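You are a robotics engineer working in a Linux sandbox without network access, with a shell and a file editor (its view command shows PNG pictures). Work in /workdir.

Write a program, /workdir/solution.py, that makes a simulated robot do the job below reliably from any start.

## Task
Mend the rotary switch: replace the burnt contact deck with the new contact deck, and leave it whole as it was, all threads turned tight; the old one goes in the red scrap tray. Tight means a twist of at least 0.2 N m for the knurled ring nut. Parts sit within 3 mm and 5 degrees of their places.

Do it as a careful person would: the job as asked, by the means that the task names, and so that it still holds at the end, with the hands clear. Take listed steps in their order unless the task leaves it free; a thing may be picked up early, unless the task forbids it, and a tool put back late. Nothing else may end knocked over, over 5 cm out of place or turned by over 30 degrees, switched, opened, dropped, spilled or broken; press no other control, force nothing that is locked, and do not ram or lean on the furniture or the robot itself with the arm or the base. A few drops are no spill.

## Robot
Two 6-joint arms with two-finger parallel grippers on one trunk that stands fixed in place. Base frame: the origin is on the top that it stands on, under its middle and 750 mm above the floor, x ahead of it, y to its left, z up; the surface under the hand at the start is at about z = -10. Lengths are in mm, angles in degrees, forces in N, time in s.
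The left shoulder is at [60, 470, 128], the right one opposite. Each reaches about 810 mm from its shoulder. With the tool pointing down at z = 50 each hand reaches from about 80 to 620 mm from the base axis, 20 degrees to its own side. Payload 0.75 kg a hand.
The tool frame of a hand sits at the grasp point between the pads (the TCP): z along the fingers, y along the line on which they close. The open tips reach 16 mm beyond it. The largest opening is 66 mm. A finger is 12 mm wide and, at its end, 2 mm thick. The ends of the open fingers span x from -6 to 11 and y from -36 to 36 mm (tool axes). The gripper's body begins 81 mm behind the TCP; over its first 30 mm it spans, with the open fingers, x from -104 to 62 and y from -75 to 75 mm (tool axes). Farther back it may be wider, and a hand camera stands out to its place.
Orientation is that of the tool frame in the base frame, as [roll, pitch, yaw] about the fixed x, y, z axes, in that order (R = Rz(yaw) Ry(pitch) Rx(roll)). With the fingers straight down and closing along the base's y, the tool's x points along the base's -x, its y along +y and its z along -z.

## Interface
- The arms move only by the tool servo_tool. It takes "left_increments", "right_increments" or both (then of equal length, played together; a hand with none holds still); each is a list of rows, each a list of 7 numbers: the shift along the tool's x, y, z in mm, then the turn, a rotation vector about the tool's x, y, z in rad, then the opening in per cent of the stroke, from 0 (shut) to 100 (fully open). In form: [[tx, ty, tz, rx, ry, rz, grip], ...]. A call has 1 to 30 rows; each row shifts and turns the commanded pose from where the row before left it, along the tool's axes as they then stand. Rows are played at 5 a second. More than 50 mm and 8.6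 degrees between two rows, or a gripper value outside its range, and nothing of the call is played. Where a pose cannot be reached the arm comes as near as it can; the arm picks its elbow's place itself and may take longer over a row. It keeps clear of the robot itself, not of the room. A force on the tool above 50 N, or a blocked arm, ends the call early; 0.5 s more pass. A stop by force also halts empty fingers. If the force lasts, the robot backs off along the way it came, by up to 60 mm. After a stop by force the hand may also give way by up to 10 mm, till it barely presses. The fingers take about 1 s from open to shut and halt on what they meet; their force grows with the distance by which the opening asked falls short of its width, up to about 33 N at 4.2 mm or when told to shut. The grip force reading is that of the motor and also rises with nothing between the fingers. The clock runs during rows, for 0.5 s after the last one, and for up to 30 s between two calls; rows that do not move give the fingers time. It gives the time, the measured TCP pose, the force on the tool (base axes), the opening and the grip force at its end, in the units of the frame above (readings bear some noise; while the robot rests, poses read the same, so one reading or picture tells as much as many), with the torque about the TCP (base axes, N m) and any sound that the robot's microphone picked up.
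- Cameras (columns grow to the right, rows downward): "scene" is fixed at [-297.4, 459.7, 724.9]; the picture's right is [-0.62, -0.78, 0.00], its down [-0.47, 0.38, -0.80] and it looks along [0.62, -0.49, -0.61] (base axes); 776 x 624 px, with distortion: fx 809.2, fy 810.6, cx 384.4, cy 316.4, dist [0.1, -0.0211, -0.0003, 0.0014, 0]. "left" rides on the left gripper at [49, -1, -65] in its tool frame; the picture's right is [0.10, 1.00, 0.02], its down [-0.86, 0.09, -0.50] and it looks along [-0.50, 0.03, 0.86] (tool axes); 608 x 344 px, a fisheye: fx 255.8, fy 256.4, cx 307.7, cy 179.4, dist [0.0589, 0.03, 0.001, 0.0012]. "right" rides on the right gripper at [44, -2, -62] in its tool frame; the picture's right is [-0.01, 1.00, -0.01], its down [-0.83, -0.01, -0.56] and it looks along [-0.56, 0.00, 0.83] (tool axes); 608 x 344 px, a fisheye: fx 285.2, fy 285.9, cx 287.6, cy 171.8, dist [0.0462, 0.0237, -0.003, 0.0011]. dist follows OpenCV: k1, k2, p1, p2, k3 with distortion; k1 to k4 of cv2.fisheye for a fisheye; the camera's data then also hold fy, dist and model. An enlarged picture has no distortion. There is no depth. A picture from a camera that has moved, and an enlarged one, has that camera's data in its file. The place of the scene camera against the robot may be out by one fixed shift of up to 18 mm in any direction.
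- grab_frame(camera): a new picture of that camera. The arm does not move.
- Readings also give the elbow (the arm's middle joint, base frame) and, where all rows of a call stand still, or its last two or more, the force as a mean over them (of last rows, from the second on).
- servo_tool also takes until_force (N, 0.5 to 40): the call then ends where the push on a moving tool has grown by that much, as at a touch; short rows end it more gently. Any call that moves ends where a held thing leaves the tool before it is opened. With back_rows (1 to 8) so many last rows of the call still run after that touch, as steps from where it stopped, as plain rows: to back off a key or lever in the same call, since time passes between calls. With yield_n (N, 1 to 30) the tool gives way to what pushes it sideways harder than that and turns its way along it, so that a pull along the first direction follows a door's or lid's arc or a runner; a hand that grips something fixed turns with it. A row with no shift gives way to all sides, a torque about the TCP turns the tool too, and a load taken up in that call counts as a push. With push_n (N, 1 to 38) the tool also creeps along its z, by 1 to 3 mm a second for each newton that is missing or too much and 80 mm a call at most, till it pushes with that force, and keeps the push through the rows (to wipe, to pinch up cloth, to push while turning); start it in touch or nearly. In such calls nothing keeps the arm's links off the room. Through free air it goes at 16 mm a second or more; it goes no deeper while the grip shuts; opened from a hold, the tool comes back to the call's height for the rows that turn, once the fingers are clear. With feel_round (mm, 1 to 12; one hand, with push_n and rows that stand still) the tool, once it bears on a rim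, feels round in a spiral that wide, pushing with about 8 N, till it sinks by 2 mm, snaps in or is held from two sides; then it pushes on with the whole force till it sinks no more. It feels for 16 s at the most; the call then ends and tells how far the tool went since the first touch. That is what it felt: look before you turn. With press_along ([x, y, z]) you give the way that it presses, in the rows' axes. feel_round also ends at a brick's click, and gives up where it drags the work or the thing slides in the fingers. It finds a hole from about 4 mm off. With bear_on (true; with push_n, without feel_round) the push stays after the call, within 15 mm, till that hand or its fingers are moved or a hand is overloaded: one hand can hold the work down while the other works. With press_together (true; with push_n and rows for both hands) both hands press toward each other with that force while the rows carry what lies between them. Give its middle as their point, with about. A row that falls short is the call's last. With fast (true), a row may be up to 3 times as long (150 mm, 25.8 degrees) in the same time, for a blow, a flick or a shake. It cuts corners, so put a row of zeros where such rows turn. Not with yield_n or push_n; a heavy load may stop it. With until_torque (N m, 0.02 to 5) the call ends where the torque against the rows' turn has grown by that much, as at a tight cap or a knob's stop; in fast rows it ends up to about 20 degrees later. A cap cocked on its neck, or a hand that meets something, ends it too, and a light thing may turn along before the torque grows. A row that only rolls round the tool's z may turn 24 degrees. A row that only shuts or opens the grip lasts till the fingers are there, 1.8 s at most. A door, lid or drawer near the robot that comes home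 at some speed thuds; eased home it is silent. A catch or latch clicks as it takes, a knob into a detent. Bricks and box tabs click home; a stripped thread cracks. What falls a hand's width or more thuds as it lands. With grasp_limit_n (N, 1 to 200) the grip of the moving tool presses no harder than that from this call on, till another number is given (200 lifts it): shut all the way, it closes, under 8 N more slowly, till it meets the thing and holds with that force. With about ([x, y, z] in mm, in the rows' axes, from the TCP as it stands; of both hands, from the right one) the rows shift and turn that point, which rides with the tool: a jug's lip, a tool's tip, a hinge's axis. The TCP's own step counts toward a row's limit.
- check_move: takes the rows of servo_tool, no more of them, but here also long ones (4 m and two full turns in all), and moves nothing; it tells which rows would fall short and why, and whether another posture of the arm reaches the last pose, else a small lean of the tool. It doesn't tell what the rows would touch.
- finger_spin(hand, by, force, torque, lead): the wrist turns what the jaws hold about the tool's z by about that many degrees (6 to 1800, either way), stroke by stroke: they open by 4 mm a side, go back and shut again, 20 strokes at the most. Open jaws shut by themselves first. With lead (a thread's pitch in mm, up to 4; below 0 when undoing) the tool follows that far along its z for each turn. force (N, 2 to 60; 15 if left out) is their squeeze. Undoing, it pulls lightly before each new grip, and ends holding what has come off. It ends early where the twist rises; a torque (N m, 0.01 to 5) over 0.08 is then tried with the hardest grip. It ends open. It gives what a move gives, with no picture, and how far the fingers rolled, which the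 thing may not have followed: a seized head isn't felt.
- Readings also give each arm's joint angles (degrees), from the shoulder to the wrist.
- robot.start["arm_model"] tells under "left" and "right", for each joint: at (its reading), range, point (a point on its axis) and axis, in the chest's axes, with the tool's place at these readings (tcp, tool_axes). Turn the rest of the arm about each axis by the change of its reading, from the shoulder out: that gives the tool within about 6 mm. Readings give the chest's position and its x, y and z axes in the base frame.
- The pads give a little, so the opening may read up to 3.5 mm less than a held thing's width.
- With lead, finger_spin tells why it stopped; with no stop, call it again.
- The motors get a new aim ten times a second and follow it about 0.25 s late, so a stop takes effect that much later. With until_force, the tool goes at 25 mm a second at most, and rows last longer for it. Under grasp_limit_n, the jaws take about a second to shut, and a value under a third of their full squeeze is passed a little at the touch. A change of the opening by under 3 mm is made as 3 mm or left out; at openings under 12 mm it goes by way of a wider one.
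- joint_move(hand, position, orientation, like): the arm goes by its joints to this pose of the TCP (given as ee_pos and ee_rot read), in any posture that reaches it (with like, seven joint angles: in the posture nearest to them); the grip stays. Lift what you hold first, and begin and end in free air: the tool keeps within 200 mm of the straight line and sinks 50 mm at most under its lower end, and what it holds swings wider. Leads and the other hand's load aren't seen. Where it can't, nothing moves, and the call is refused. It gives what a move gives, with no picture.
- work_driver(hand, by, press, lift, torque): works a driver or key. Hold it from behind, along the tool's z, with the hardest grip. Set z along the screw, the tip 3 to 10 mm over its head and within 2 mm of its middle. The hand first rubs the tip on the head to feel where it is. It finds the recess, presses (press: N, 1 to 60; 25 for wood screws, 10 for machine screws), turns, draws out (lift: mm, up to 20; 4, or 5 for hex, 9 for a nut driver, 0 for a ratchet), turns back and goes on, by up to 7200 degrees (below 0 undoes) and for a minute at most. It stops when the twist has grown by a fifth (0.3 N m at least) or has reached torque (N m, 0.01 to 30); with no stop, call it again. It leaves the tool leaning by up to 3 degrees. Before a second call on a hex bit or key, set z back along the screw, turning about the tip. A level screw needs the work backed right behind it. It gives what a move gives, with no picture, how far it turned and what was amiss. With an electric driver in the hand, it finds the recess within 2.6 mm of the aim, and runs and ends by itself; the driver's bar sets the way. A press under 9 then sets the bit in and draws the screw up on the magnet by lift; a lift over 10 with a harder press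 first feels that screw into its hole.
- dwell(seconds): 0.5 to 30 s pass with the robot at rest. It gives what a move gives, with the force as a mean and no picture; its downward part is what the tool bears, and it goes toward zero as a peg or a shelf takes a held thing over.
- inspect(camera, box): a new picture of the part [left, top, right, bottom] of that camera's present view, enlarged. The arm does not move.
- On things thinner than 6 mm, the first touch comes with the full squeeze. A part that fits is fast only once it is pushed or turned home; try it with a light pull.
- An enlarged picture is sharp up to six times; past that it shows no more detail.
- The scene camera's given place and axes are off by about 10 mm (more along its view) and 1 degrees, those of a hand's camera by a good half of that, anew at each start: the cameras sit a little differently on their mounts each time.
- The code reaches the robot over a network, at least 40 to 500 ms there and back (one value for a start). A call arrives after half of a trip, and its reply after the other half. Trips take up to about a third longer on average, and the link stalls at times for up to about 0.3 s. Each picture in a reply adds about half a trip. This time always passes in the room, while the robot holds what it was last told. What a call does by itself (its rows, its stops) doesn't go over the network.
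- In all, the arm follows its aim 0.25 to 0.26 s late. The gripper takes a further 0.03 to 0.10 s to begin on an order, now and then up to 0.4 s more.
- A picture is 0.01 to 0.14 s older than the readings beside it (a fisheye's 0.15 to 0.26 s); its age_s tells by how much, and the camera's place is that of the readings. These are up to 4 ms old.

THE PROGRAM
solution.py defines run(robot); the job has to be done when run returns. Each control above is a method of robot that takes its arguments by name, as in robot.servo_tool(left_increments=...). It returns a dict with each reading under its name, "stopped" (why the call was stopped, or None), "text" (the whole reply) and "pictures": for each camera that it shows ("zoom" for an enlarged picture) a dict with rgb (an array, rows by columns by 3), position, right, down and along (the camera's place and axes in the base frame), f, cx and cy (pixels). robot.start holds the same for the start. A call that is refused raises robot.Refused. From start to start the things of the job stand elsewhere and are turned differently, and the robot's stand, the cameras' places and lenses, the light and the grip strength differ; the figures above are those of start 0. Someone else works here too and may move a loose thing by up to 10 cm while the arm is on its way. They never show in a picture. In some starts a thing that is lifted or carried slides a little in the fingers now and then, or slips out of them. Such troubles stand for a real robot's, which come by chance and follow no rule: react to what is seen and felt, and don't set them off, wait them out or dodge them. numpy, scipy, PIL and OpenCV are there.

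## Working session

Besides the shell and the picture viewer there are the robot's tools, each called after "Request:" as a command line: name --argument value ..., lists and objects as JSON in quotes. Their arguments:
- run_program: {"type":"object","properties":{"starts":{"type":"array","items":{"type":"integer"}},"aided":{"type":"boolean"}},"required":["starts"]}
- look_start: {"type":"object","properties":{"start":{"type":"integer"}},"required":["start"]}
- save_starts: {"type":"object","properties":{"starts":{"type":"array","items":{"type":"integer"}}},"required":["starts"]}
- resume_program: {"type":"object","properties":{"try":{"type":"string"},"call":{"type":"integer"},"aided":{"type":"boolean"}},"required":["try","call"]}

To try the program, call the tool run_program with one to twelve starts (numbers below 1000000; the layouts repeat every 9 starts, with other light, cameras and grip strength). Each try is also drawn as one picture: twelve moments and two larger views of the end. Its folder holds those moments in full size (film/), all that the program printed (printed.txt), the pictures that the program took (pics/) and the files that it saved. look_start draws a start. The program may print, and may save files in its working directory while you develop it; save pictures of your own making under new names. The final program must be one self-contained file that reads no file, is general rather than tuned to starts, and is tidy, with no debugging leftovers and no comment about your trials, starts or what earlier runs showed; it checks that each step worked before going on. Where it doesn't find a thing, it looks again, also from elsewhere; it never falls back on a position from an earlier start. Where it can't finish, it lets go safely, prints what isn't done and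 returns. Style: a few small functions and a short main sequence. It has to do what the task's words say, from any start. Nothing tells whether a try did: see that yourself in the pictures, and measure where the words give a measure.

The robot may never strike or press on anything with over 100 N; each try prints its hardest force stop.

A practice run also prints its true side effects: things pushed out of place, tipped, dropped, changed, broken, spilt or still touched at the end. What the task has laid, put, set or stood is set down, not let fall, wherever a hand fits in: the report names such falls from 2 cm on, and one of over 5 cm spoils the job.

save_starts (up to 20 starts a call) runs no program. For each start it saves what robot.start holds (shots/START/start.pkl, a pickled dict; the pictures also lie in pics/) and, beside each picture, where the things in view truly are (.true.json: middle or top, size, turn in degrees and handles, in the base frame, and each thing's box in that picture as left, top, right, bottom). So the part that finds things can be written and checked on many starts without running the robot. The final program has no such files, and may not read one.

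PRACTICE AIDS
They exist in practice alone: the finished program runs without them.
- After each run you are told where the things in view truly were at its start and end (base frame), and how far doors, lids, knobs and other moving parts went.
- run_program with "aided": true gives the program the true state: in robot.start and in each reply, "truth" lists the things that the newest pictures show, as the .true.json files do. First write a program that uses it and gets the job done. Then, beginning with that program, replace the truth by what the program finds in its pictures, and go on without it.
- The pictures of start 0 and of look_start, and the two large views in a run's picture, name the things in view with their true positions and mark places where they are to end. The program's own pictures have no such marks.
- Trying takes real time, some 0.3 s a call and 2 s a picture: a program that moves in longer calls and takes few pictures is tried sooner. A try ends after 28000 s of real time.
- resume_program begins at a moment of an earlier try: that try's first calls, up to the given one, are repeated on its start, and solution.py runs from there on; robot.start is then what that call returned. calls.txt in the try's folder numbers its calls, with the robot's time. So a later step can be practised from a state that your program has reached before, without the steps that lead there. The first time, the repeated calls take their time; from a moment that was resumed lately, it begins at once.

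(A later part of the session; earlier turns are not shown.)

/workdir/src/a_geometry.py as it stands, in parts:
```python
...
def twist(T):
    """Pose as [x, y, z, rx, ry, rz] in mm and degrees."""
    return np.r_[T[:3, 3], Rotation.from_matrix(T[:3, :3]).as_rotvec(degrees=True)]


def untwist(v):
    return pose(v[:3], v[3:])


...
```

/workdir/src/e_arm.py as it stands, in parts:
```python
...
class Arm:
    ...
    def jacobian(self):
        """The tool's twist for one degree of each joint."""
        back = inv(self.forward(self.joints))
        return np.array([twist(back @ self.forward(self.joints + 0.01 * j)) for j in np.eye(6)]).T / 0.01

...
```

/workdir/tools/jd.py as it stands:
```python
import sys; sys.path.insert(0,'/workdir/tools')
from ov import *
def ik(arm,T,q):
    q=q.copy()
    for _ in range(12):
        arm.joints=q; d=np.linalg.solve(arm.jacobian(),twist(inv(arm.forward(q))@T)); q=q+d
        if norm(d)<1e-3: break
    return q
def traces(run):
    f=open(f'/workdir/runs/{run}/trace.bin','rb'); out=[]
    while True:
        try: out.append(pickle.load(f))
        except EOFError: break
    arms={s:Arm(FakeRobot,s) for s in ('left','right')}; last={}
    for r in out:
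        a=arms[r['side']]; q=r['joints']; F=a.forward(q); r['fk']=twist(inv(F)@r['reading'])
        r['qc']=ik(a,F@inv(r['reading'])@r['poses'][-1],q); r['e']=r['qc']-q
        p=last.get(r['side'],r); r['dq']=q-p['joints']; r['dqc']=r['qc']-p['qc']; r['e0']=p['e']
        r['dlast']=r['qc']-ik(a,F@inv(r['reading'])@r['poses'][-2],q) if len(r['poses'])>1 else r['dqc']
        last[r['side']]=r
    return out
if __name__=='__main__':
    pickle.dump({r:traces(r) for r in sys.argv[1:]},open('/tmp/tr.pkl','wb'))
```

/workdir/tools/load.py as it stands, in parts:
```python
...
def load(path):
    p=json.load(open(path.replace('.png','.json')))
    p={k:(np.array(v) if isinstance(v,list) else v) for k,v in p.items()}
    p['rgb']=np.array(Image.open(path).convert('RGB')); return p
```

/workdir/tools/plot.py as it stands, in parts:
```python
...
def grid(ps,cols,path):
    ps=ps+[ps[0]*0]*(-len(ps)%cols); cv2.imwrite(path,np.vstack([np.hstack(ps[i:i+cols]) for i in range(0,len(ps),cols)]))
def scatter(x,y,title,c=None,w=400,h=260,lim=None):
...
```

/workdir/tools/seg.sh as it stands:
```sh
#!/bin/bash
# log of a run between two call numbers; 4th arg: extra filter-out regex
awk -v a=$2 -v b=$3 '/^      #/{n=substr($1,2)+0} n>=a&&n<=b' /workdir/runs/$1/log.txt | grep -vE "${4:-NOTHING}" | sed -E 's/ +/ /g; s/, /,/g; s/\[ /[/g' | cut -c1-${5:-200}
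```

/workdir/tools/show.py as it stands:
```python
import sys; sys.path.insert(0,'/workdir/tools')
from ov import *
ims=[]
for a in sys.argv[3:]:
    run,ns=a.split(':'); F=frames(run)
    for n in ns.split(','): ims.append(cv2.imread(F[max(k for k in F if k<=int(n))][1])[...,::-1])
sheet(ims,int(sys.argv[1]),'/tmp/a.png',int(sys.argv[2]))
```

View /tmp/a.png

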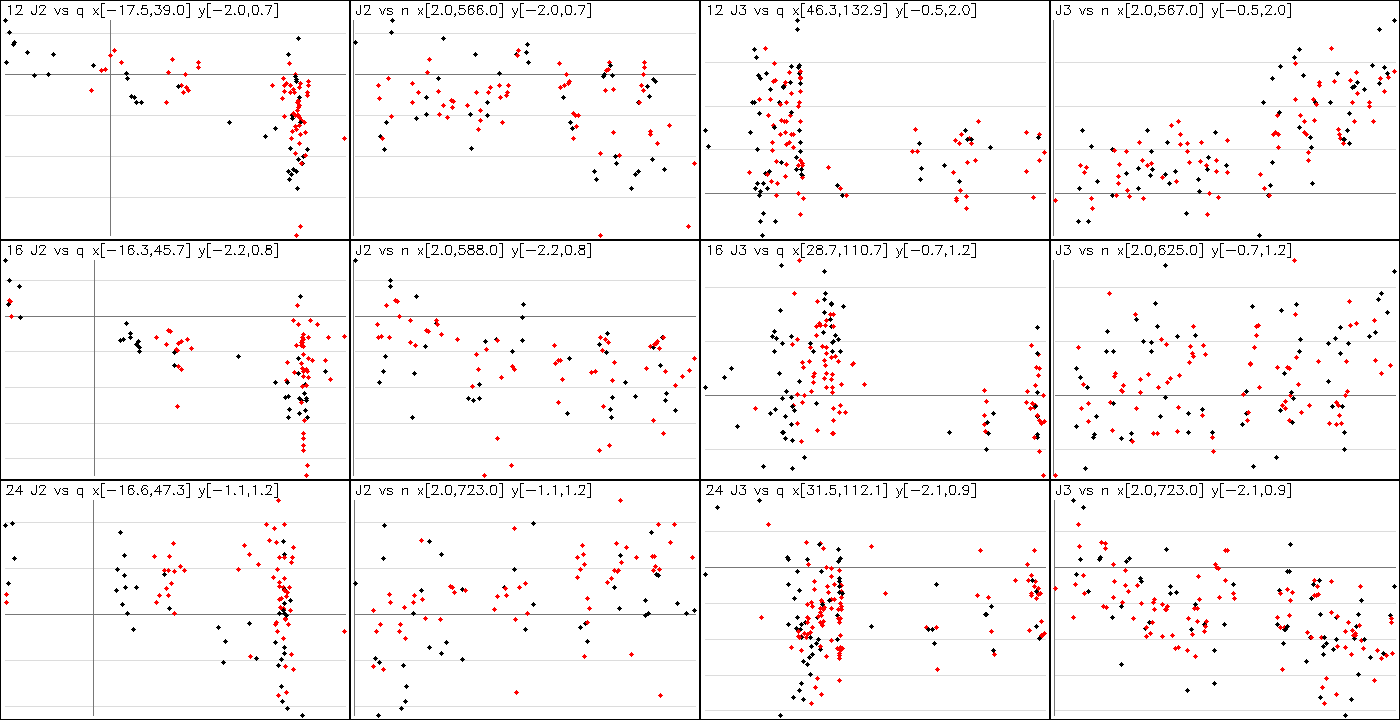

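```bash
cd /workdir && cat > /tmp/p.py <<'E'
import sys; sys.path.insert(0,'/workdir/tools')
from jd import *; from plot import *
D=pickle.load(open('/tmp/tr.pkl','rb'))
def free(r): return r['by'] in('go','glide') and r['by2'] not in('let_go','lower_onto','put_on','draw_off') and not r['stopped']
d=np.array([.15,.95,.5,.1,.25,.25]); a=Arm(FakeRobot,'left')
for k in ('023_start12','023_start24'):
  R=[r for r in D[k] if r['side']=='left']; st=[i for i,r in enumerate(R) if r['stopped']]; R=R[:st[0]] if st else R
  for p,q in ((9,9),(1,9),(2,9),(9,3),(9,4),(1,3),(2,4),(9,2)):
    prev=C=R[0]['poses'][-1]; res=[]
    for r in R[1:]:
        for T in r['poses']:
            v=twist(inv(prev)@T); prev=T; C=C@untwist(np.r_[v[:3].round(p),np.degrees(np.radians(v[3:]).round(q))])
        if free(r):
            a.joints=r['qc']; e=r['e']+np.linalg.solve(a.jacobian(),twist(inv(prev)@C))
            res.append(np.where((abs(r['dq'])>.05)&(r['dq']*r['dlast']>0),e-d*np.sign(r['dq']),np.nan))
    print(k,p,q,np.nanstd(res,axis=0))
E
python3 /tmp/p.py
```

```text
023_start12 9 9 [0.2  0.47 0.52 0.24 0.39 0.23]
023_start12 1 9 [0.17 0.39 0.32 0.24 0.3  0.25]
023_start12 2 9 [0.2  0.48 0.53 0.24 0.38 0.23]
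023_start12 9 3 [0.23 0.55 0.66 0.43 0.54 0.44]
023_start12 9 4 [0.21 0.48 0.52 0.23 0.39 0.24]
023_start12 1 3 [0.27 0.44 0.37 0.44 0.4  0.5 ]
023_start12 2 4 [0.21 0.48 0.53 0.23 0.38 0.24]
023_start12 9 2 [2.51 3.47 5.01 1.32 5.31 4.39]
023_start24 9 9 [0.18 0.49 0.53 0.28 0.35 0.35]
023_start24 1 9 [0.17 0.43 0.45 0.28 0.33 0.37]
023_start24 2 9 [0.18 0.49 0.55 0.28 0.35 0.35]
023_start24 9 3 [0.72 1.14 1.28 0.45 0.85 2.12]
023_start24 9 4 [0.21 0.5  0.58 0.29 0.36 0.47]
023_start24 1 3 [0.67 1.07 1.15 0.45 0.83 2.05]
023_start24 2 4 [0.21 0.5  0.6  0.29 0.37 0.48]
023_start24 9 2 [2.89 4.75 8.18 3.43 6.19 6.58]
```

```bash
cd /workdir && python3 - <<'E'
s=open('/tmp/p.py').read()
s=s.replace("for p,q in ((9,9),(1,9),(2,9),(9,3),(9,4),(1,3),(2,4),(9,2)):","for p,q in (('t.round(1)','w'),('t.round(1)','w.round(1)'),('t.round(1)','w.round(2)'),('t.round(1)','np.degrees(np.radians(w).round(4))'),('np.trunc(t*10)/10','w')):")
s=s.replace("C=C@untwist(np.r_[v[:3].round(p),np.degrees(np.radians(v[3:]).round(q))])","t,w=v[:3],v[3:]; C=C@untwist(np.r_[eval(p),eval(q)])")
s=s.replace("('023_start12','023_start24')","('023_start12','023_start24','023_start16')")
s=s.replace("    print(k,p","    if q=='w' and p=='t.round(1)': PS+=[scatter(np.arange(len(res)),np.nan_to_num(np.array(res)[:,j],nan=9),f'{k[9:]} J{j+1}',None,350,200,(0,len(res),-1.5,1.5)) for j in (0,1,2,3)]\n    print(k,p").replace("d=np.array","PS=[]; d=np.array")+"grid(PS,4,'/tmp/a.png')\n"
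open('/tmp/p.py','w').write(s)
E
python3 /tmp/p.py
```

```text
023_start12 t.round(1) w [0.17 0.39 0.32 0.24 0.3  0.25]
023_start12 t.round(1) w.round(1) [1.31 1.37 1.76 0.6  1.35 2.43]
023_start12 t.round(1) w.round(2) [0.13 0.4  0.29 0.25 0.28 0.2 ]
023_start12 t.round(1) np.degrees(np.radians(w).round(4)) [0.19 0.39 0.32 0.23 0.29 0.29]
023_start12 np.trunc(t*10)/10 w [0.18 0.76 0.63 0.24 0.45 0.23]
023_start24 t.round(1) w [0.17 0.43 0.45 0.28 0.33 0.37]
023_start24 t.round(1) w.round(1) [1.3  2.12 2.29 0.53 0.84 4.13]
023_start24 t.round(1) w.round(2) [0.12 0.45 0.38 0.25 0.28 0.25]
023_start24 t.round(1) np.degrees(np.radians(w).round(4)) [0.22 0.45 0.51 0.28 0.35 0.51]
023_start24 np.trunc(t*10)/10 w [0.22 0.54 0.97 0.28 0.94 0.36]
023_start16 t.round(1) w [0.1  0.49 0.37 0.26 0.28 0.25]
023_start16 t.round(1) w.round(1) [0.75 1.39 1.87 0.5  1.02 2.16]
023_start16 t.round(1) w.round(2) [0.09 0.49 0.35 0.26 0.27 0.24]
023_start16 t.round(1) np.degrees(np.radians(w).round(4)) [0.11 0.5  0.39 0.26 0.28 0.28]
023_start16 np.trunc(t*10)/10 w [0.26 0.87 0.88 0.27 1.06 0.28]
```

View /tmp/a.png

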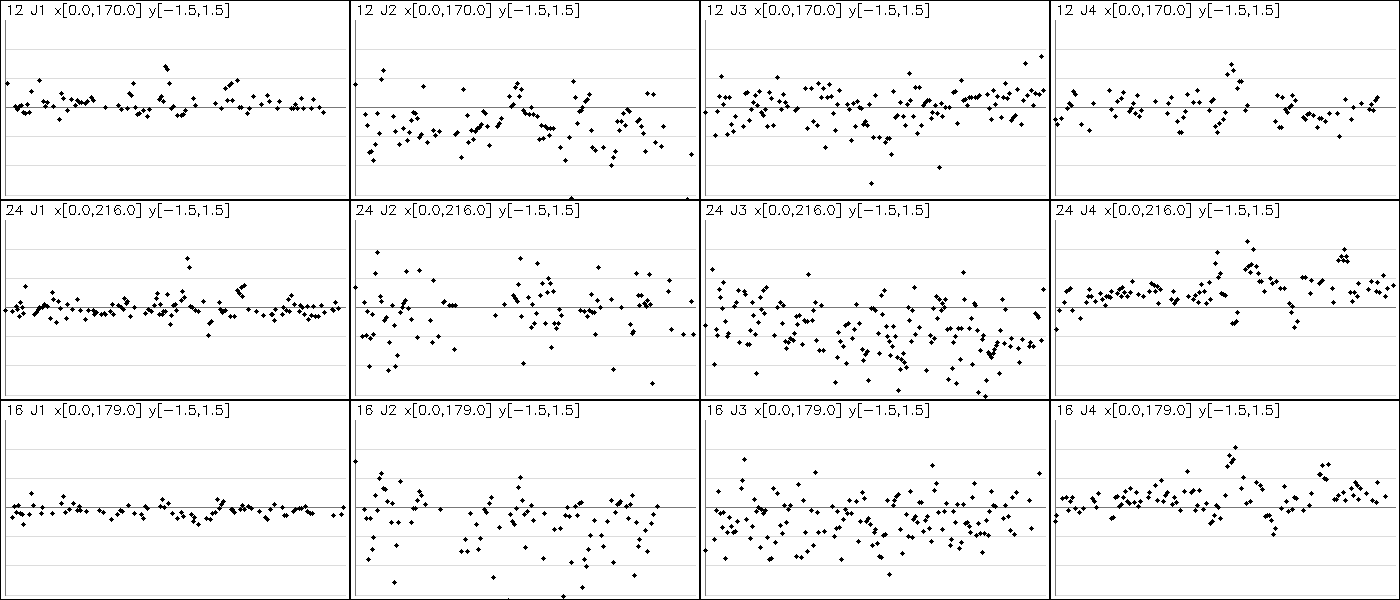

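```bash
cd /workdir && ls runs | tail -4 && sed -n '/def play/,/def rise/p' src/e_arm.py && python3 tools/show.py 3 460 023_start13:483,549,554
```

```text
023_start24
024_start16
024_start19
024_start20
    def play(self, poses, **until):
        """Command these poses, one row each; False where the stop that was asked for ends them."""
        for first in range(0, len(poses), 30):
            rows = []
            for T in poses[first:first + 30]:
                step = twist(inv(self.command) @ T)
                rows.append([*step[:3].tolist(), *np.radians(step[3:]).tolist(), self.opening])
                self.command = T
                self.lead_doubt += np.diag([0.25, 0.02]) * norm(step[:3]) / 300
            stopped = self.note(self.robot.servo_tool(**{f"{self.side}_increments": rows}, **until))["stopped"]
            trace(self, poses[first:first + 30], stopped)  # DEV
            if stopped:
                self.command = self.reading
                self.lead_doubt += np.diag([1.0, 0.0])
                if until and "asked" in stopped:
                    return False
                raise Setback(stopped)
            if self.load and not self.spans(self.load):
                raise Setback(f"the {self.load.name} has slipped from the fingers")
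        return True

    def go(self, T, stride=25.0):
        """A long move through free air."""
        self.play(self.line(self.command, self.as_read(pose(-self.overreach(T)) @ T), stride))

    def glide(self, T, stride=8.0, free=True):
        """A short straight move, each joint led by its sag and friction; what a free move misses corrects these."""
        goal, J, before = self.as_read(pose(-self.overreach(T)) @ T), self.jacobian(), self.reading
        turns = np.linalg.solve(J, twist(inv(before) @ goal))
        ways = np.c_[np.ones(6), np.sign(turns) * (np.abs(turns) > 0.2 * DRAG)]
        lead = untwist(J @ (self.lead * ways).sum(axis=1))
        self.play(self.line(self.command, before @ lead, 25) + self.line(before @ lead, goal @ lead, stride))
        miss = np.linalg.solve(self.jacobian(), twist(inv(self.reading) @ goal))
        telling = free & ((np.abs(turns - miss) > 0.1 * DRAG) | (np.abs(miss) > 0.3 * DRAG))
        spread = (self.lead_doubt * ways[:, None]).sum(axis=2)
        gain = spread * (telling / ((spread * ways).sum(axis=1) + 0.02))[:, None]
        self.lead = np.clip(self.lead + gain * miss[:, None], (-2.5, 0), 2.5)
        self.lead_doubt -= gain[:, :, None] * spread[:, None]
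        log('     glide', turns, 'miss', twist(inv(self.reading) @ goal), miss, 'lead', self.lead.T.ravel())

    def reach(self, T, within=1.0):
        """Glide to T, and again while the tool is farther off than within mm."""
        for _ in range(5):
            if norm(twist(inv(self.tool) @ T) * (1, 1, 0.7, 0.6, 0.6, 0.6)) < within:
                return
            self.glide(T)

    def creep(self, height, force):
        """Go straight down or up to a height in small steps; False where more than force N holds the tool back."""
        way, J = np.sign(height - self.tool[2, 3]), self.jacobian()
        turns = np.linalg.solve(J, np.r_[self.reading[2, :3] * way, 0, 0, 0])
        lead = self.lead[:, 0] + self.lead[:, 1] * np.sign(turns) * (np.abs(turns) > 0.15 * np.abs(turns).max())
        self.play(self.line(self.command, self.reading @ untwist(J @ lead), 4))
        while way * (height - self.tool[2, 3]) > 0:
            before = self.tool[2, 3]
            self.play([shift(z=2 * way) @ self.command])
            moved, push = way * (self.tool[2, 3] - before), -way * self.force[2]
            log('     creep', self.tool[:3, 3], self.force, np.median(self.friction[way][-15:]))
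            if push > min(np.median(self.friction[way][-15:]) + force + 4 * (moved > 0.6), 40):
                return False
            if moved > 1.4:
                self.friction[way].append(push)
        return True

    def rise(self, mm):
```

View /tmp/a.png

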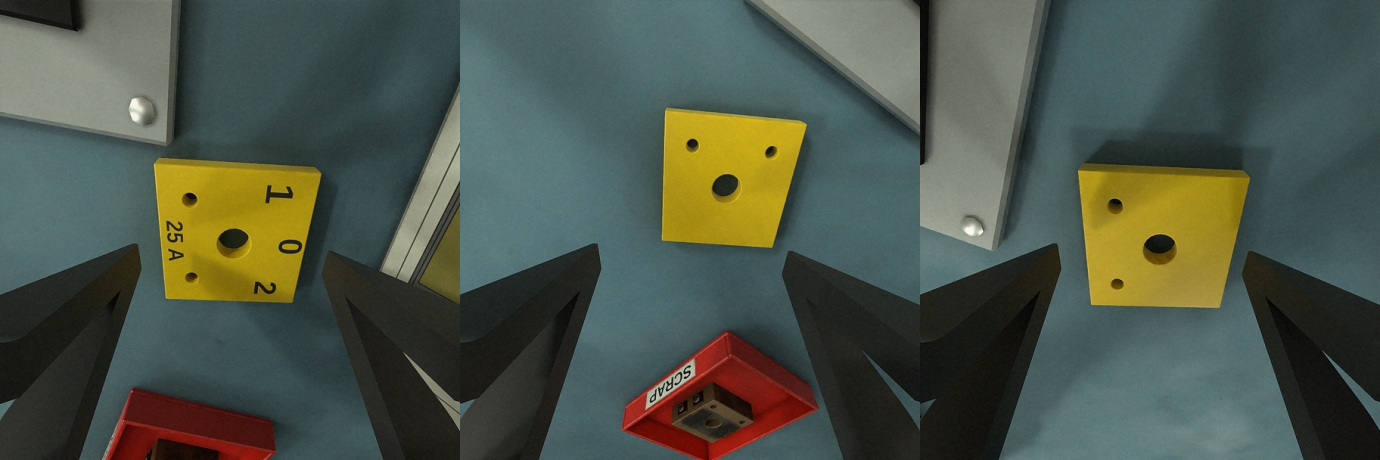

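```bash
cd /workdir; cat > tools/slides.py <<'E'
import re,sys,glob
for d in sorted(sum((glob.glob(f'/workdir/runs/{a}*') for a in sys.argv[1:]),[])):
    out=[]; n=0
    for l in open(d+'/log.txt'):
        if l.startswith('      #'): n=l.split()[0]
        if l.startswith('  gripped'): k=0
        if l.startswith('  held'):
            v=[float(x) for x in re.findall(r'\[([^]]*)\]',l)[0].split()]; k+=1; name=re.match(r'  held (.*?) ([\d.]+) moved',l)
            if max(map(abs,v[:3]))>1.6 or max(map(abs,v[3:5]))>2.5 or float(name[2])<.5: out.append(f"{n} {name[1].split()[0]}.{k} {name[2]} ({' '.join(f'{x:.0f}' for x in v)})")
        if l.startswith('LOST'): out.append(n+' LOST '+l.split()[2])
    print(d.split('/')[-1],'; '.join(out))
E
python3 tools/slides.py 022 023; tools/seg.sh 023_start13 484 497 'glide' 175 | sed -E 's/ M \[[^]]*\]//; s/picture.*(plat[^ ]*) .*/\1/';  tools/seg.sh 022_start15 208 218 'glide|creep' 175 | sed -E 's/ M \[[^]]*\]//; s/picture.*(nut[^ ]*) .*/\1/'
```

```text
022_start10 #216 ring.1 0.96 (-0 3 -3 -1 0 0)
022_start11 #300 burnt.2 0.45 (-1 0 -0 0 2 -1)
022_start12 
022_start13 #210 ring.1 0.93 (-0 1 -2 -0 -0 -0)
022_start14 #212 ring.1 0.87 (0 1 -3 -1 0 -0); #256 scale.2 0.97 (-0 0 -2 1 3 -0)
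022_start15 #221 LOST nut; #297 ring.1 0.82 (0 1 -3 -0 -0 -0)
022_start16 #125 knob.2 0.85 (-0 -0 -2 -0 0 -0); #215 ring.1 0.9 (-0 1 -2 -0 -0 0); #318 burnt.2 0.55 (1 0 -3 -0 0 -1)
022_start17 #215 ring.1 0.92 (-0 2 -3 -1 -0 0)
022_start9 #208 ring.1 0.9 (0 1 -2 -1 -0 0)
023_start12 #220 ring.1 0.97 (0 1 -3 -0 0 -0)
023_start13 #222 ring.1 0.91 (-0 1 -2 -0 -0 0); #267 scale.2 0.97 (-0 -0 -2 -0 0 -0); #374 burnt.2 0.6 (0 -0 -3 -0 -4 0); #495 scale.1 0.96 (-0 -0 -6 -0 0 -0); #497 LOST plate
023_start16 #225 ring.1 0.95 (-0 1 -2 -0 -0 -0); #271 scale.1 0.9 (0 0 2 0 -0 0); #442 scale.2 0.88 (-0 0 -2 0 4 0)
023_start19 #212 ring.1 0.95 (-0 2 -3 -1 -0 0); #484 scale.1 0.87 (1 0 -1 -0 3 0)
023_start20 #214 ring.1 0.85 (0 1 -3 -0 -0 -0); #298 burnt.1 0.71 (1 0 -4 1 -3 0); #348 new.2 0.95 (0 0 -6 0 -0 0)
023_start24 #318 ring.1 0.89 (-0 1 -2 -0 -0 0)
 #484 l t591.4 n2 [334.8,17.1,29.9] [-177.1,0.3,113.7] F [9.2,-16.2,-0.2] w 65.8
 #485 l t592.3 n2 [336.2,17.3,30.2] [-177.2,0.4,114.0] F [-1.8,2.6,-3.2] w 65.8
 #486 l t593.4 n2 [336.7,15.2,35.2] [-177.0,0.7,113.6] F [-5.6,8.4,-4.2] w 65.8
 #487 l t594.3 n2 [337.0,15.0,35.2] [-177.1,0.8,113.6] F [8.9,-12.8,1.4] w 65.8
 #488 l t595.3 n2 [336.3,14.5,35.3] [-177.1,0.8,113.6] F [7.5,-11.6,1.6] w 65.8
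 #489 l t596.7 n4 [338.7,15.5,22.6] [-177.3,1.4,114.1] F [2.1,-4.0,5.0] w 65.8
 #490 l t597.7 n2 [335.8,15.2,18.3] [-177.2,0.9,113.9] F [-8.1,12.8,0.8] w 65.8
 #491 l t598.7 n2 [335.6,15.7,16.1] [-177.2,0.4,113.8] F [-11.0,16.0,0.1] w 65.8
 #492 l t600.2 n1 [335.7,15.8,15.8] [-177.1,0.2,113.8] F [-5.6,7.2,2.6] w 56.4
 gripped 56.4 57.26 [0.02 0.75 -0.52 -0.05 -0.26 -0.01]
 #493 l t601.8 n5 [336.1,15.7,35.7] [-177.0,-0.3,113.7] F [-0.9,0.6,-8.2] w 56.4
 #495 plat[336.0,19.0,13.0]-70.0/1
 held scale plate 0.96 moved [-0.11 -0.11 -5.55 -0.19 0.31 -0.03] in tool [2.13 -0.11 22.53] w 56.4
 #496 l t605.8 n10 [338.3,12.5,180.2] [-177.4,1.9,113.8] F [-12.5,21.7,-9.2] w 56.4
 #497 l t608.1 n6 [243.1,87.7,152.1] [-176.9,-0.7,106.7] F [-1.1,2.6,-1.3] w 0.0 stopped in row 6 (left hand): the held thing left the tool; the commanded
SETBACK stopped in row 6 (left hand): the held thing left the tool; the commanded pose is now the measured one
STEP put_on scale plate
LOST scale plate [241.85 89.8 153.31 -111.19 -141.07 -1.37]
 #208 r t292.5 n1 [311.5,14.4,96.4] [178.3,0.7,-136.4] F [-5.5,-9.1,-0.5] w 25.0
 #209 r t293.3 n1 [311.5,14.4,96.4] [178.4,0.6,-136.4] F [-11.1,-20.2,-8.3] w 25.0
 #210 r t294.2 n1 [311.5,14.4,96.4] [178.4,0.5,-136.3] F [-10.9,-20.4,-8.6] w 25.0
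 #211 r t295.0 n1 [311.5,14.4,96.5] [178.4,0.4,-136.3] F [-11.6,-20.9,-10.6] w 25.0
 #212 r t295.8 n1 [311.5,14.4,96.5] [178.5,0.3,-136.4] F [-11.2,-19.4,-13.0] w 25.0
 #213 r t296.6 n1 [311.5,14.4,96.6] [178.5,0.1,-136.4] F [-11.6,-20.4,-14.1] w 24.8
 #214 r t297.5 n1 [311.5,14.4,96.7] [178.6,-0.1,-136.3] F [-12.6,-21.2,-15.0] w 24.8
 #215 r t298.3 n1 [311.0,14.1,97.8] [178.6,-0.3,-136.3] F [-11.1,-18.6,-14.4] w 24.6
 #216 r t299.1 n1 [310.8,14.0,98.3] [178.6,-0.4,-136.3] F [-11.4,-20.5,-22.1] w 24.6
 #217 r t300.0 n1 [310.7,13.5,99.1] [178.6,-0.5,-136.3] F [-11.6,-19.7,-23.4] w 24.6
 #218 r t301.4 n1 [310.7,13.4,105.6] [178.6,-0.5,-136.3] F [-5.7,-9.3,-5.7] w 5.1 stopped in row 1 (right hand): the held thing left the tool; the command
SETBACK stopped in row 1 (right hand): the held thing left the tool; the commanded pose is now the measured one
STEP take_off ring nut
```

```bash
cd /workdir && cp tools/dev_solution.py solution.py && cat solution.py && wc -l src/*.py && cat src/a_geometry.py src/e_arm.py src/devtools.py
```

```text
import sys; sys.path.insert(0,'/workdir/src')
from g_job import run
   63 src/a_geometry.py
  199 src/b_vision.py
   89 src/c_parts.py
   41 src/d_search.py
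   29 src/devtools.py
  207 src/e_arm.py
  182 src/f_bench.py
  375 src/g_job.py
 1185 total
import cv2
import numpy as np
from scipy.spatial.transform import Rotation

norm = np.linalg.norm


class Trouble(Exception):
    """A step could not be done."""


class Setback(Trouble):
    """A step went wrong in a way that calls for looking again and another try."""


from devtools import log, keep, trace  # DEV


# ---------------------------------------------------------------- poses

def pose(position=(0, 0, 0), turn=(0, 0, 0)):
    """4x4 pose from a position and a rotation matrix or a rotation vector in degrees."""
    T = np.eye(4)
    T[:3, 3] = position
    T[:3, :3] = turn if np.ndim(turn) == 2 else cv2.Rodrigues(np.radians(turn))[0]
    return T


def shift(x=0.0, y=0.0, z=0.0):
    return pose((x, y, z))


def spin(degrees):
    return pose(turn=(0, 0, degrees))


def inv(T):
    return pose(-T[:3, :3].T @ T[:3, 3], T[:3, :3].T)


def twist(T):
    """Pose as [x, y, z, rx, ry, rz] in mm and degrees."""
    return np.r_[T[:3, 3], Rotation.from_matrix(T[:3, :3]).as_rotvec(degrees=True)]


def untwist(v):
    return pose(v[:3], v[3:])


def apply(T, points):
    return np.asarray(points, float) @ T[:3, :3].T + T[:3, 3]


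def yaw_of(T):
    return np.degrees(np.arctan2(T[1, 0], T[0, 0]))


def tilt_of(T):
    return np.degrees(np.arccos(np.clip(T[2, 2], -1, 1)))


def wrap(degrees, period=360):
    return (degrees + period / 2) % period - period / 2
from d_search import *


# ---------------------------------------------------------------- one arm

DOWN = pose(turn=(0, 180, 0))
MOVING_JOINTS = [0, 1, 3, 4, 5, 6]
DRAG = np.array([0.15, 1.0, 0.6, 0.3, 0.35, 0.1])  # degrees by which friction holds a joint back
STRETCH = 595.0  # farthest that the wrist is sent from the shoulder
# Points on the outside of the open hand: its fingers, its rail, the camera's bracket and the motor's box.
HAND = np.array([(x, k * y, z) for k in (-1, 1) for x0, x1, y, z in (
    (-3, 8, 35, 14), (-12, 15, 46, -10), (-20, 20, 62, -45), (-27, 27, 75, -85), (25, 66, 14, -55), (-112, -30, 23, -108),
    (-112, -30, 0, -108)) for x in np.linspace(x0, x1, 4)])


def hanging(position, yaw=0.0, lean=0.0):
    """The tool with its fingers down, leant about the line on which they close."""
    return shift(*position) @ spin(yaw) @ DOWN @ pose(turn=(0, lean, 0))


class Arm:
    """An arm, with what is known of its friction and of how its readings and its camera's mount are off."""

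    def __init__(self, robot, side):
        self.robot, self.side = robot, side
        model, chest = robot.start["arm_model"][side], np.array(robot.start["chest position"])
        self.zero = np.array(model["at"])[MOVING_JOINTS]
        self.pivots = np.array(model["point"])[MOVING_JOINTS] + chest
        self.axes = np.array(model["axis"])[MOVING_JOINTS]
        self.rest = pose(model["tcp"] + chest, Rotation.from_matrix(np.transpose(model["tool_axes"])).as_matrix())
        self.shoulder, self.wrist = self.pivots[1], apply(inv(self.rest), self.pivots[4])
        self.sign = np.sign(self.shoulder[1])
        self.note(robot.start)
        self.command, self.opening = self.reading, 100.0
        self.load, self.grip = None, None
        self.view = Picture(robot.start["pictures"][side])
        self.mount = inv(self.reading) @ self.view.place
        self.skew, self.offset = np.eye(3), np.array([0, 0, 6.0])
        self.friction = {1: [7.0], -1: [7.0]}
        self.lead = np.c_[np.zeros(6), DRAG]
        self.lead_doubt = np.tile(np.diag([0.25, 0.04]), (6, 1, 1))

    def note(self, reply):
        def value(name):
            return np.array(reply[f"{self.side}_{name}"], float)

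        self.reading = pose(value("ee_pos"), Rotation.from_euler("xyz", value("ee_rot"), degrees=True).as_matrix())
        self.joints, self.width = value("joint angles")[MOVING_JOINTS], float(value("grip_width"))
        self.force, self.torque = value("force"), -value("wrist_torque") @ self.reading[:3, 2]
        return reply

    @property
    def tool(self):
        """Where the tool truly is."""
        return pose(self.reading[:3, 3] + self.offset, self.skew @ self.reading[:3, :3])

    def anchor(self, seen, true):
        """Take in that a thing which the hand sees at one pose truly stands at another."""
        tool = true @ inv(seen) @ self.tool
        self.offset, self.skew = tool[:3, 3] - self.reading[:3, 3], tool[:3, :3] @ self.reading[:3, :3].T

    def as_read(self, T):
        return pose(T[:3, 3] - self.offset, self.skew.T @ T[:3, :3])

    def forward(self, joints):
        T = np.eye(4)
        for pivot, axis, angle in zip(self.pivots, self.axes, joints - self.zero):
            T = T @ pose(pivot, axis * angle) @ pose(-pivot)
        return T @ self.rest

    def jacobian(self):
        """The tool's twist for one degree of each joint."""
        back = inv(self.forward(self.joints))
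        return np.array([twist(back @ self.forward(self.joints + 0.01 * j)) for j in np.eye(6)]).T / 0.01

    def bearing(self, T):
        x, y, _ = T[:3, 3] - self.shoulder
        return np.degrees(np.arctan2(y, x))

    def roll_at(self, T):
        """The turn of the last joint, anticlockwise from above, with the tool at T."""
        return wrap(yaw_of(T @ DOWN) - self.bearing(T))

    def overreach(self, T):
        """The level vector by which T lies too far from the shoulder."""
        x, y, z = apply(self.as_read(T), self.wrist) - self.shoulder
        return np.array([x, y, 0]) * max(0, 1 - np.sqrt(STRETCH ** 2 - z ** 2) / np.hypot(x, y))

    def line(self, start, goal, stride):
        """Poses up to the goal, at most stride mm apart, turning the way that the last joint allows."""
        turn = self.roll_at(goal) + self.bearing(goal) - self.roll_at(start) - self.bearing(start)
        way, lean = goal[:3, 3] - start[:3, 3], twist(inv(spin(turn) @ start) @ goal)[3:]
        count = int(max(norm(way) / stride, (abs(turn) + norm(lean)) / 8)) + 1
        return [pose(start[:3, 3] + k * way, (spin(k * turn) @ start @ pose(turn=k * lean))[:3, :3])
                for k in np.arange(1, count + 1) / count]

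    def play(self, poses, **until):
        """Command these poses, one row each; False where the stop that was asked for ends them."""
        for first in range(0, len(poses), 30):
            rows = []
            for T in poses[first:first + 30]:
                step = twist(inv(self.command) @ T)
                rows.append([*step[:3].tolist(), *np.radians(step[3:]).tolist(), self.opening])
                self.command = T
                self.lead_doubt += np.diag([0.25, 0.02]) * norm(step[:3]) / 300
            stopped = self.note(self.robot.servo_tool(**{f"{self.side}_increments": rows}, **until))["stopped"]
            trace(self, poses[first:first + 30], stopped)  # DEV
            if stopped:
                self.command = self.reading
                self.lead_doubt += np.diag([1.0, 0.0])
                if until and "asked" in stopped:
                    return False
                raise Setback(stopped)
            if self.load and not self.spans(self.load):
                raise Setback(f"the {self.load.name} has slipped from the fingers")
        return True

    def go(self, T, stride=25.0):
        """A long move through free air."""
        self.play(self.line(self.command, self.as_read(pose(-self.overreach(T)) @ T), stride))

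    def glide(self, T, stride=8.0, free=True):
        """A short straight move, each joint led by its sag and friction; what a free move misses corrects these."""
        goal, J, before = self.as_read(pose(-self.overreach(T)) @ T), self.jacobian(), self.reading
        turns = np.linalg.solve(J, twist(inv(before) @ goal))
        ways = np.c_[np.ones(6), np.sign(turns) * (np.abs(turns) > 0.2 * DRAG)]
        lead = untwist(J @ (self.lead * ways).sum(axis=1))
        self.play(self.line(self.command, before @ lead, 25) + self.line(before @ lead, goal @ lead, stride))
        miss = np.linalg.solve(self.jacobian(), twist(inv(self.reading) @ goal))
        telling = free & ((np.abs(turns - miss) > 0.1 * DRAG) | (np.abs(miss) > 0.3 * DRAG))
        spread = (self.lead_doubt * ways[:, None]).sum(axis=2)
        gain = spread * (telling / ((spread * ways).sum(axis=1) + 0.02))[:, None]
        self.lead = np.clip(self.lead + gain * miss[:, None], (-2.5, 0), 2.5)
        self.lead_doubt -= gain[:, :, None] * spread[:, None]
        log('     glide', turns, 'miss', twist(inv(self.reading) @ goal), miss, 'lead', self.lead.T.ravel())

    def reach(self, T, within=1.0):
        """Glide to T, and again while the tool is farther off than within mm."""
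        for _ in range(5):
            if norm(twist(inv(self.tool) @ T) * (1, 1, 0.7, 0.6, 0.6, 0.6)) < within:
                return
            self.glide(T)

    def creep(self, height, force):
        """Go straight down or up to a height in small steps; False where more than force N holds the tool back."""
        way, J = np.sign(height - self.tool[2, 3]), self.jacobian()
        turns = np.linalg.solve(J, np.r_[self.reading[2, :3] * way, 0, 0, 0])
        lead = self.lead[:, 0] + self.lead[:, 1] * np.sign(turns) * (np.abs(turns) > 0.15 * np.abs(turns).max())
        self.play(self.line(self.command, self.reading @ untwist(J @ lead), 4))
        while way * (height - self.tool[2, 3]) > 0:
            before = self.tool[2, 3]
            self.play([shift(z=2 * way) @ self.command])
            moved, push = way * (self.tool[2, 3] - before), -way * self.force[2]
            log('     creep', self.tool[:3, 3], self.force, np.median(self.friction[way][-15:]))
            if push > min(np.median(self.friction[way][-15:]) + force + 4 * (moved > 0.6), 40):
                return False
            if moved > 1.4:
                self.friction[way].append(push)
        return True

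    def rise(self, mm):
        self.play(self.line(self.command, shift(z=mm) @ self.command, 6))

    def roll(self, degrees, stride=23.0, **until):
        """Turn the last joint alone, anticlockwise from above."""
        count = int(abs(degrees) / stride) + 1
        return self.play([self.command @ spin(-degrees * (i + 1) / count) for i in range(count)], **until)

    def open_to(self, mm):
        self.opening = float(np.clip(mm / 0.66, 0, 100))
        self.play([self.command])

    def spans(self, part):
        """Whether the fingers stand as far apart as they do on this part."""
        return abs(self.width - part.span + 1) < 4

    def look(self, wide=False):
        """A picture from the hand at rest: the whole view, or its middle enlarged."""
        self.note(self.robot.dwell(seconds=0.5))
        if wide:
            data = self.robot.grab_frame(camera=self.side)["pictures"][self.side]
        else:
            middle = int(self.view.project(apply(self.view.place @ inv(self.mount), (0, 0, 30)))[0])
            half = int(self.view.size[1]) // 2
            data = self.robot.inspect(camera=self.side, box=[middle - half, 0, middle + half, half * 3 // 2])["pictures"]["zoom"]
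        keep(self, data)  # DEV
        held = [(self.load.shape, self.tool @ self.grip)] if self.load else []
        return Picture(data, self.tool @ self.mount, self.view.backdrop, [(finger_shape(self.width), self.tool), *held])

    def calibrate(self):
        """Learn the table's colour, and where the camera sits on the hand from how it sees the fingers."""
        self.view = self.look(wide=True)
        bare_table(self.view)
        self.open_to(36)
        picture, tips, knuckles = self.look(), finger_shape(self.width, -14), finger_shape(self.width, -45, -14)
        fits = []
        for depth in range(-15, 16, 5):
            T = pose(picture.place[:3, 2] * depth) @ self.tool
            picture.fingers = [(knuckles, T)]
            _, T = slide(picture, tips, T, 15)
            for reaches in ((16, 10), (6, 4, 3)):
                picture.fingers = [(knuckles, T)]
                share, T = fit(picture, tips, T, (10, 10, 10, 0.003, 0.003, 0.003), reaches=reaches)
            fits.append((share, T))
        log('mount', best(fits)[0], (inv(best(fits)[1]) @ picture.place - self.mount)[:3, 3])
        self.mount = inv(best(fits)[1]) @ picture.place
        self.open_to(66)
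import pickle, numpy as np
np.set_printoptions(precision=2,suppress=True,linewidth=250)
STATE=dict(n=0,t=0,bench=None)
import os
OUT=open('log.txt','a',buffering=1) if os.path.exists('solution.py') and os.getcwd()!='/workdir' else None
def log(*w): print(*[round(float(x),2) if isinstance(x,(float,np.floating)) else x for x in w],file=OUT)
def keep(arm,data):
    b=STATE['bench']; meta={k:v for k,v in data.items() if k!='rgb'}
    d=dict(meta=meta,tool=arm.tool,mount=arm.mount,reading=arm.reading,width=arm.width,backdrop=arm.view.backdrop,side=arm.side,load=arm.load and arm.load.name,grip=getattr(arm,'grip',None))
    if b is not None: d.update(S=b.switch,s=b.scale,stack=[p.name for p in b.stack],places={p.name:p.place for p in b.things})
    pickle.dump(d,open(f"{STATE['n']:04d}.pkl",'wb'))
class Log:
    def __init__(s,r): s.r=r; s.start=r.start; s.Refused=r.Refused
    def __getattr__(s,name):
        if name.startswith('__'): raise AttributeError(name)
        def call(**k):
            r=getattr(s.r,name)(**k); STATE['n']+=1; n=STATE['n']
            if name=='servo_tool':
                a='right' if 'right_increments' in k else 'left'
                extra=[l for l in r['text'].split('\n') if not l.startswith(('left_','right_','left joints','right joints','chest','time')) and 'so far' not in l[:40]]
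                log(f"      #{n} {a[0]} t{r['time']} n{len(k[a+'_increments'])}",r[a+'_ee_pos'],r[a+'_ee_rot'],'F',r[a+'_force'],'M',r[a+'_wrist_torque'],'w',r[a+'_grip_width'],*extra)
            elif name in('inspect','grab_frame'):
                log(f'      #{n} picture',*[f"{t['name'].split()[-1][:4] if 'burnt' not in t['name'] else 'burnt'}{t['centre']}{t['yaw']}/{t.get('tilt')}" for t in r.get('truth',[]) if isinstance(t,dict) and 'centre' in t and 'leaf' not in t['name']])
            return r
        return call
import sys
def trace(arm,poses,stopped):
    f=sys._getframe(2)
    with open('trace.bin','ab') as o: pickle.dump(dict(n=STATE['n'],side=arm.side,poses=np.array(poses),reading=arm.reading,joints=arm.joints,force=arm.force,stopped=stopped,load=arm.load and arm.load.name,by=f.f_code.co_name,by2=f.f_back.f_code.co_name,by3=f.f_back.f_back.f_code.co_name,width=arm.width),o)
```

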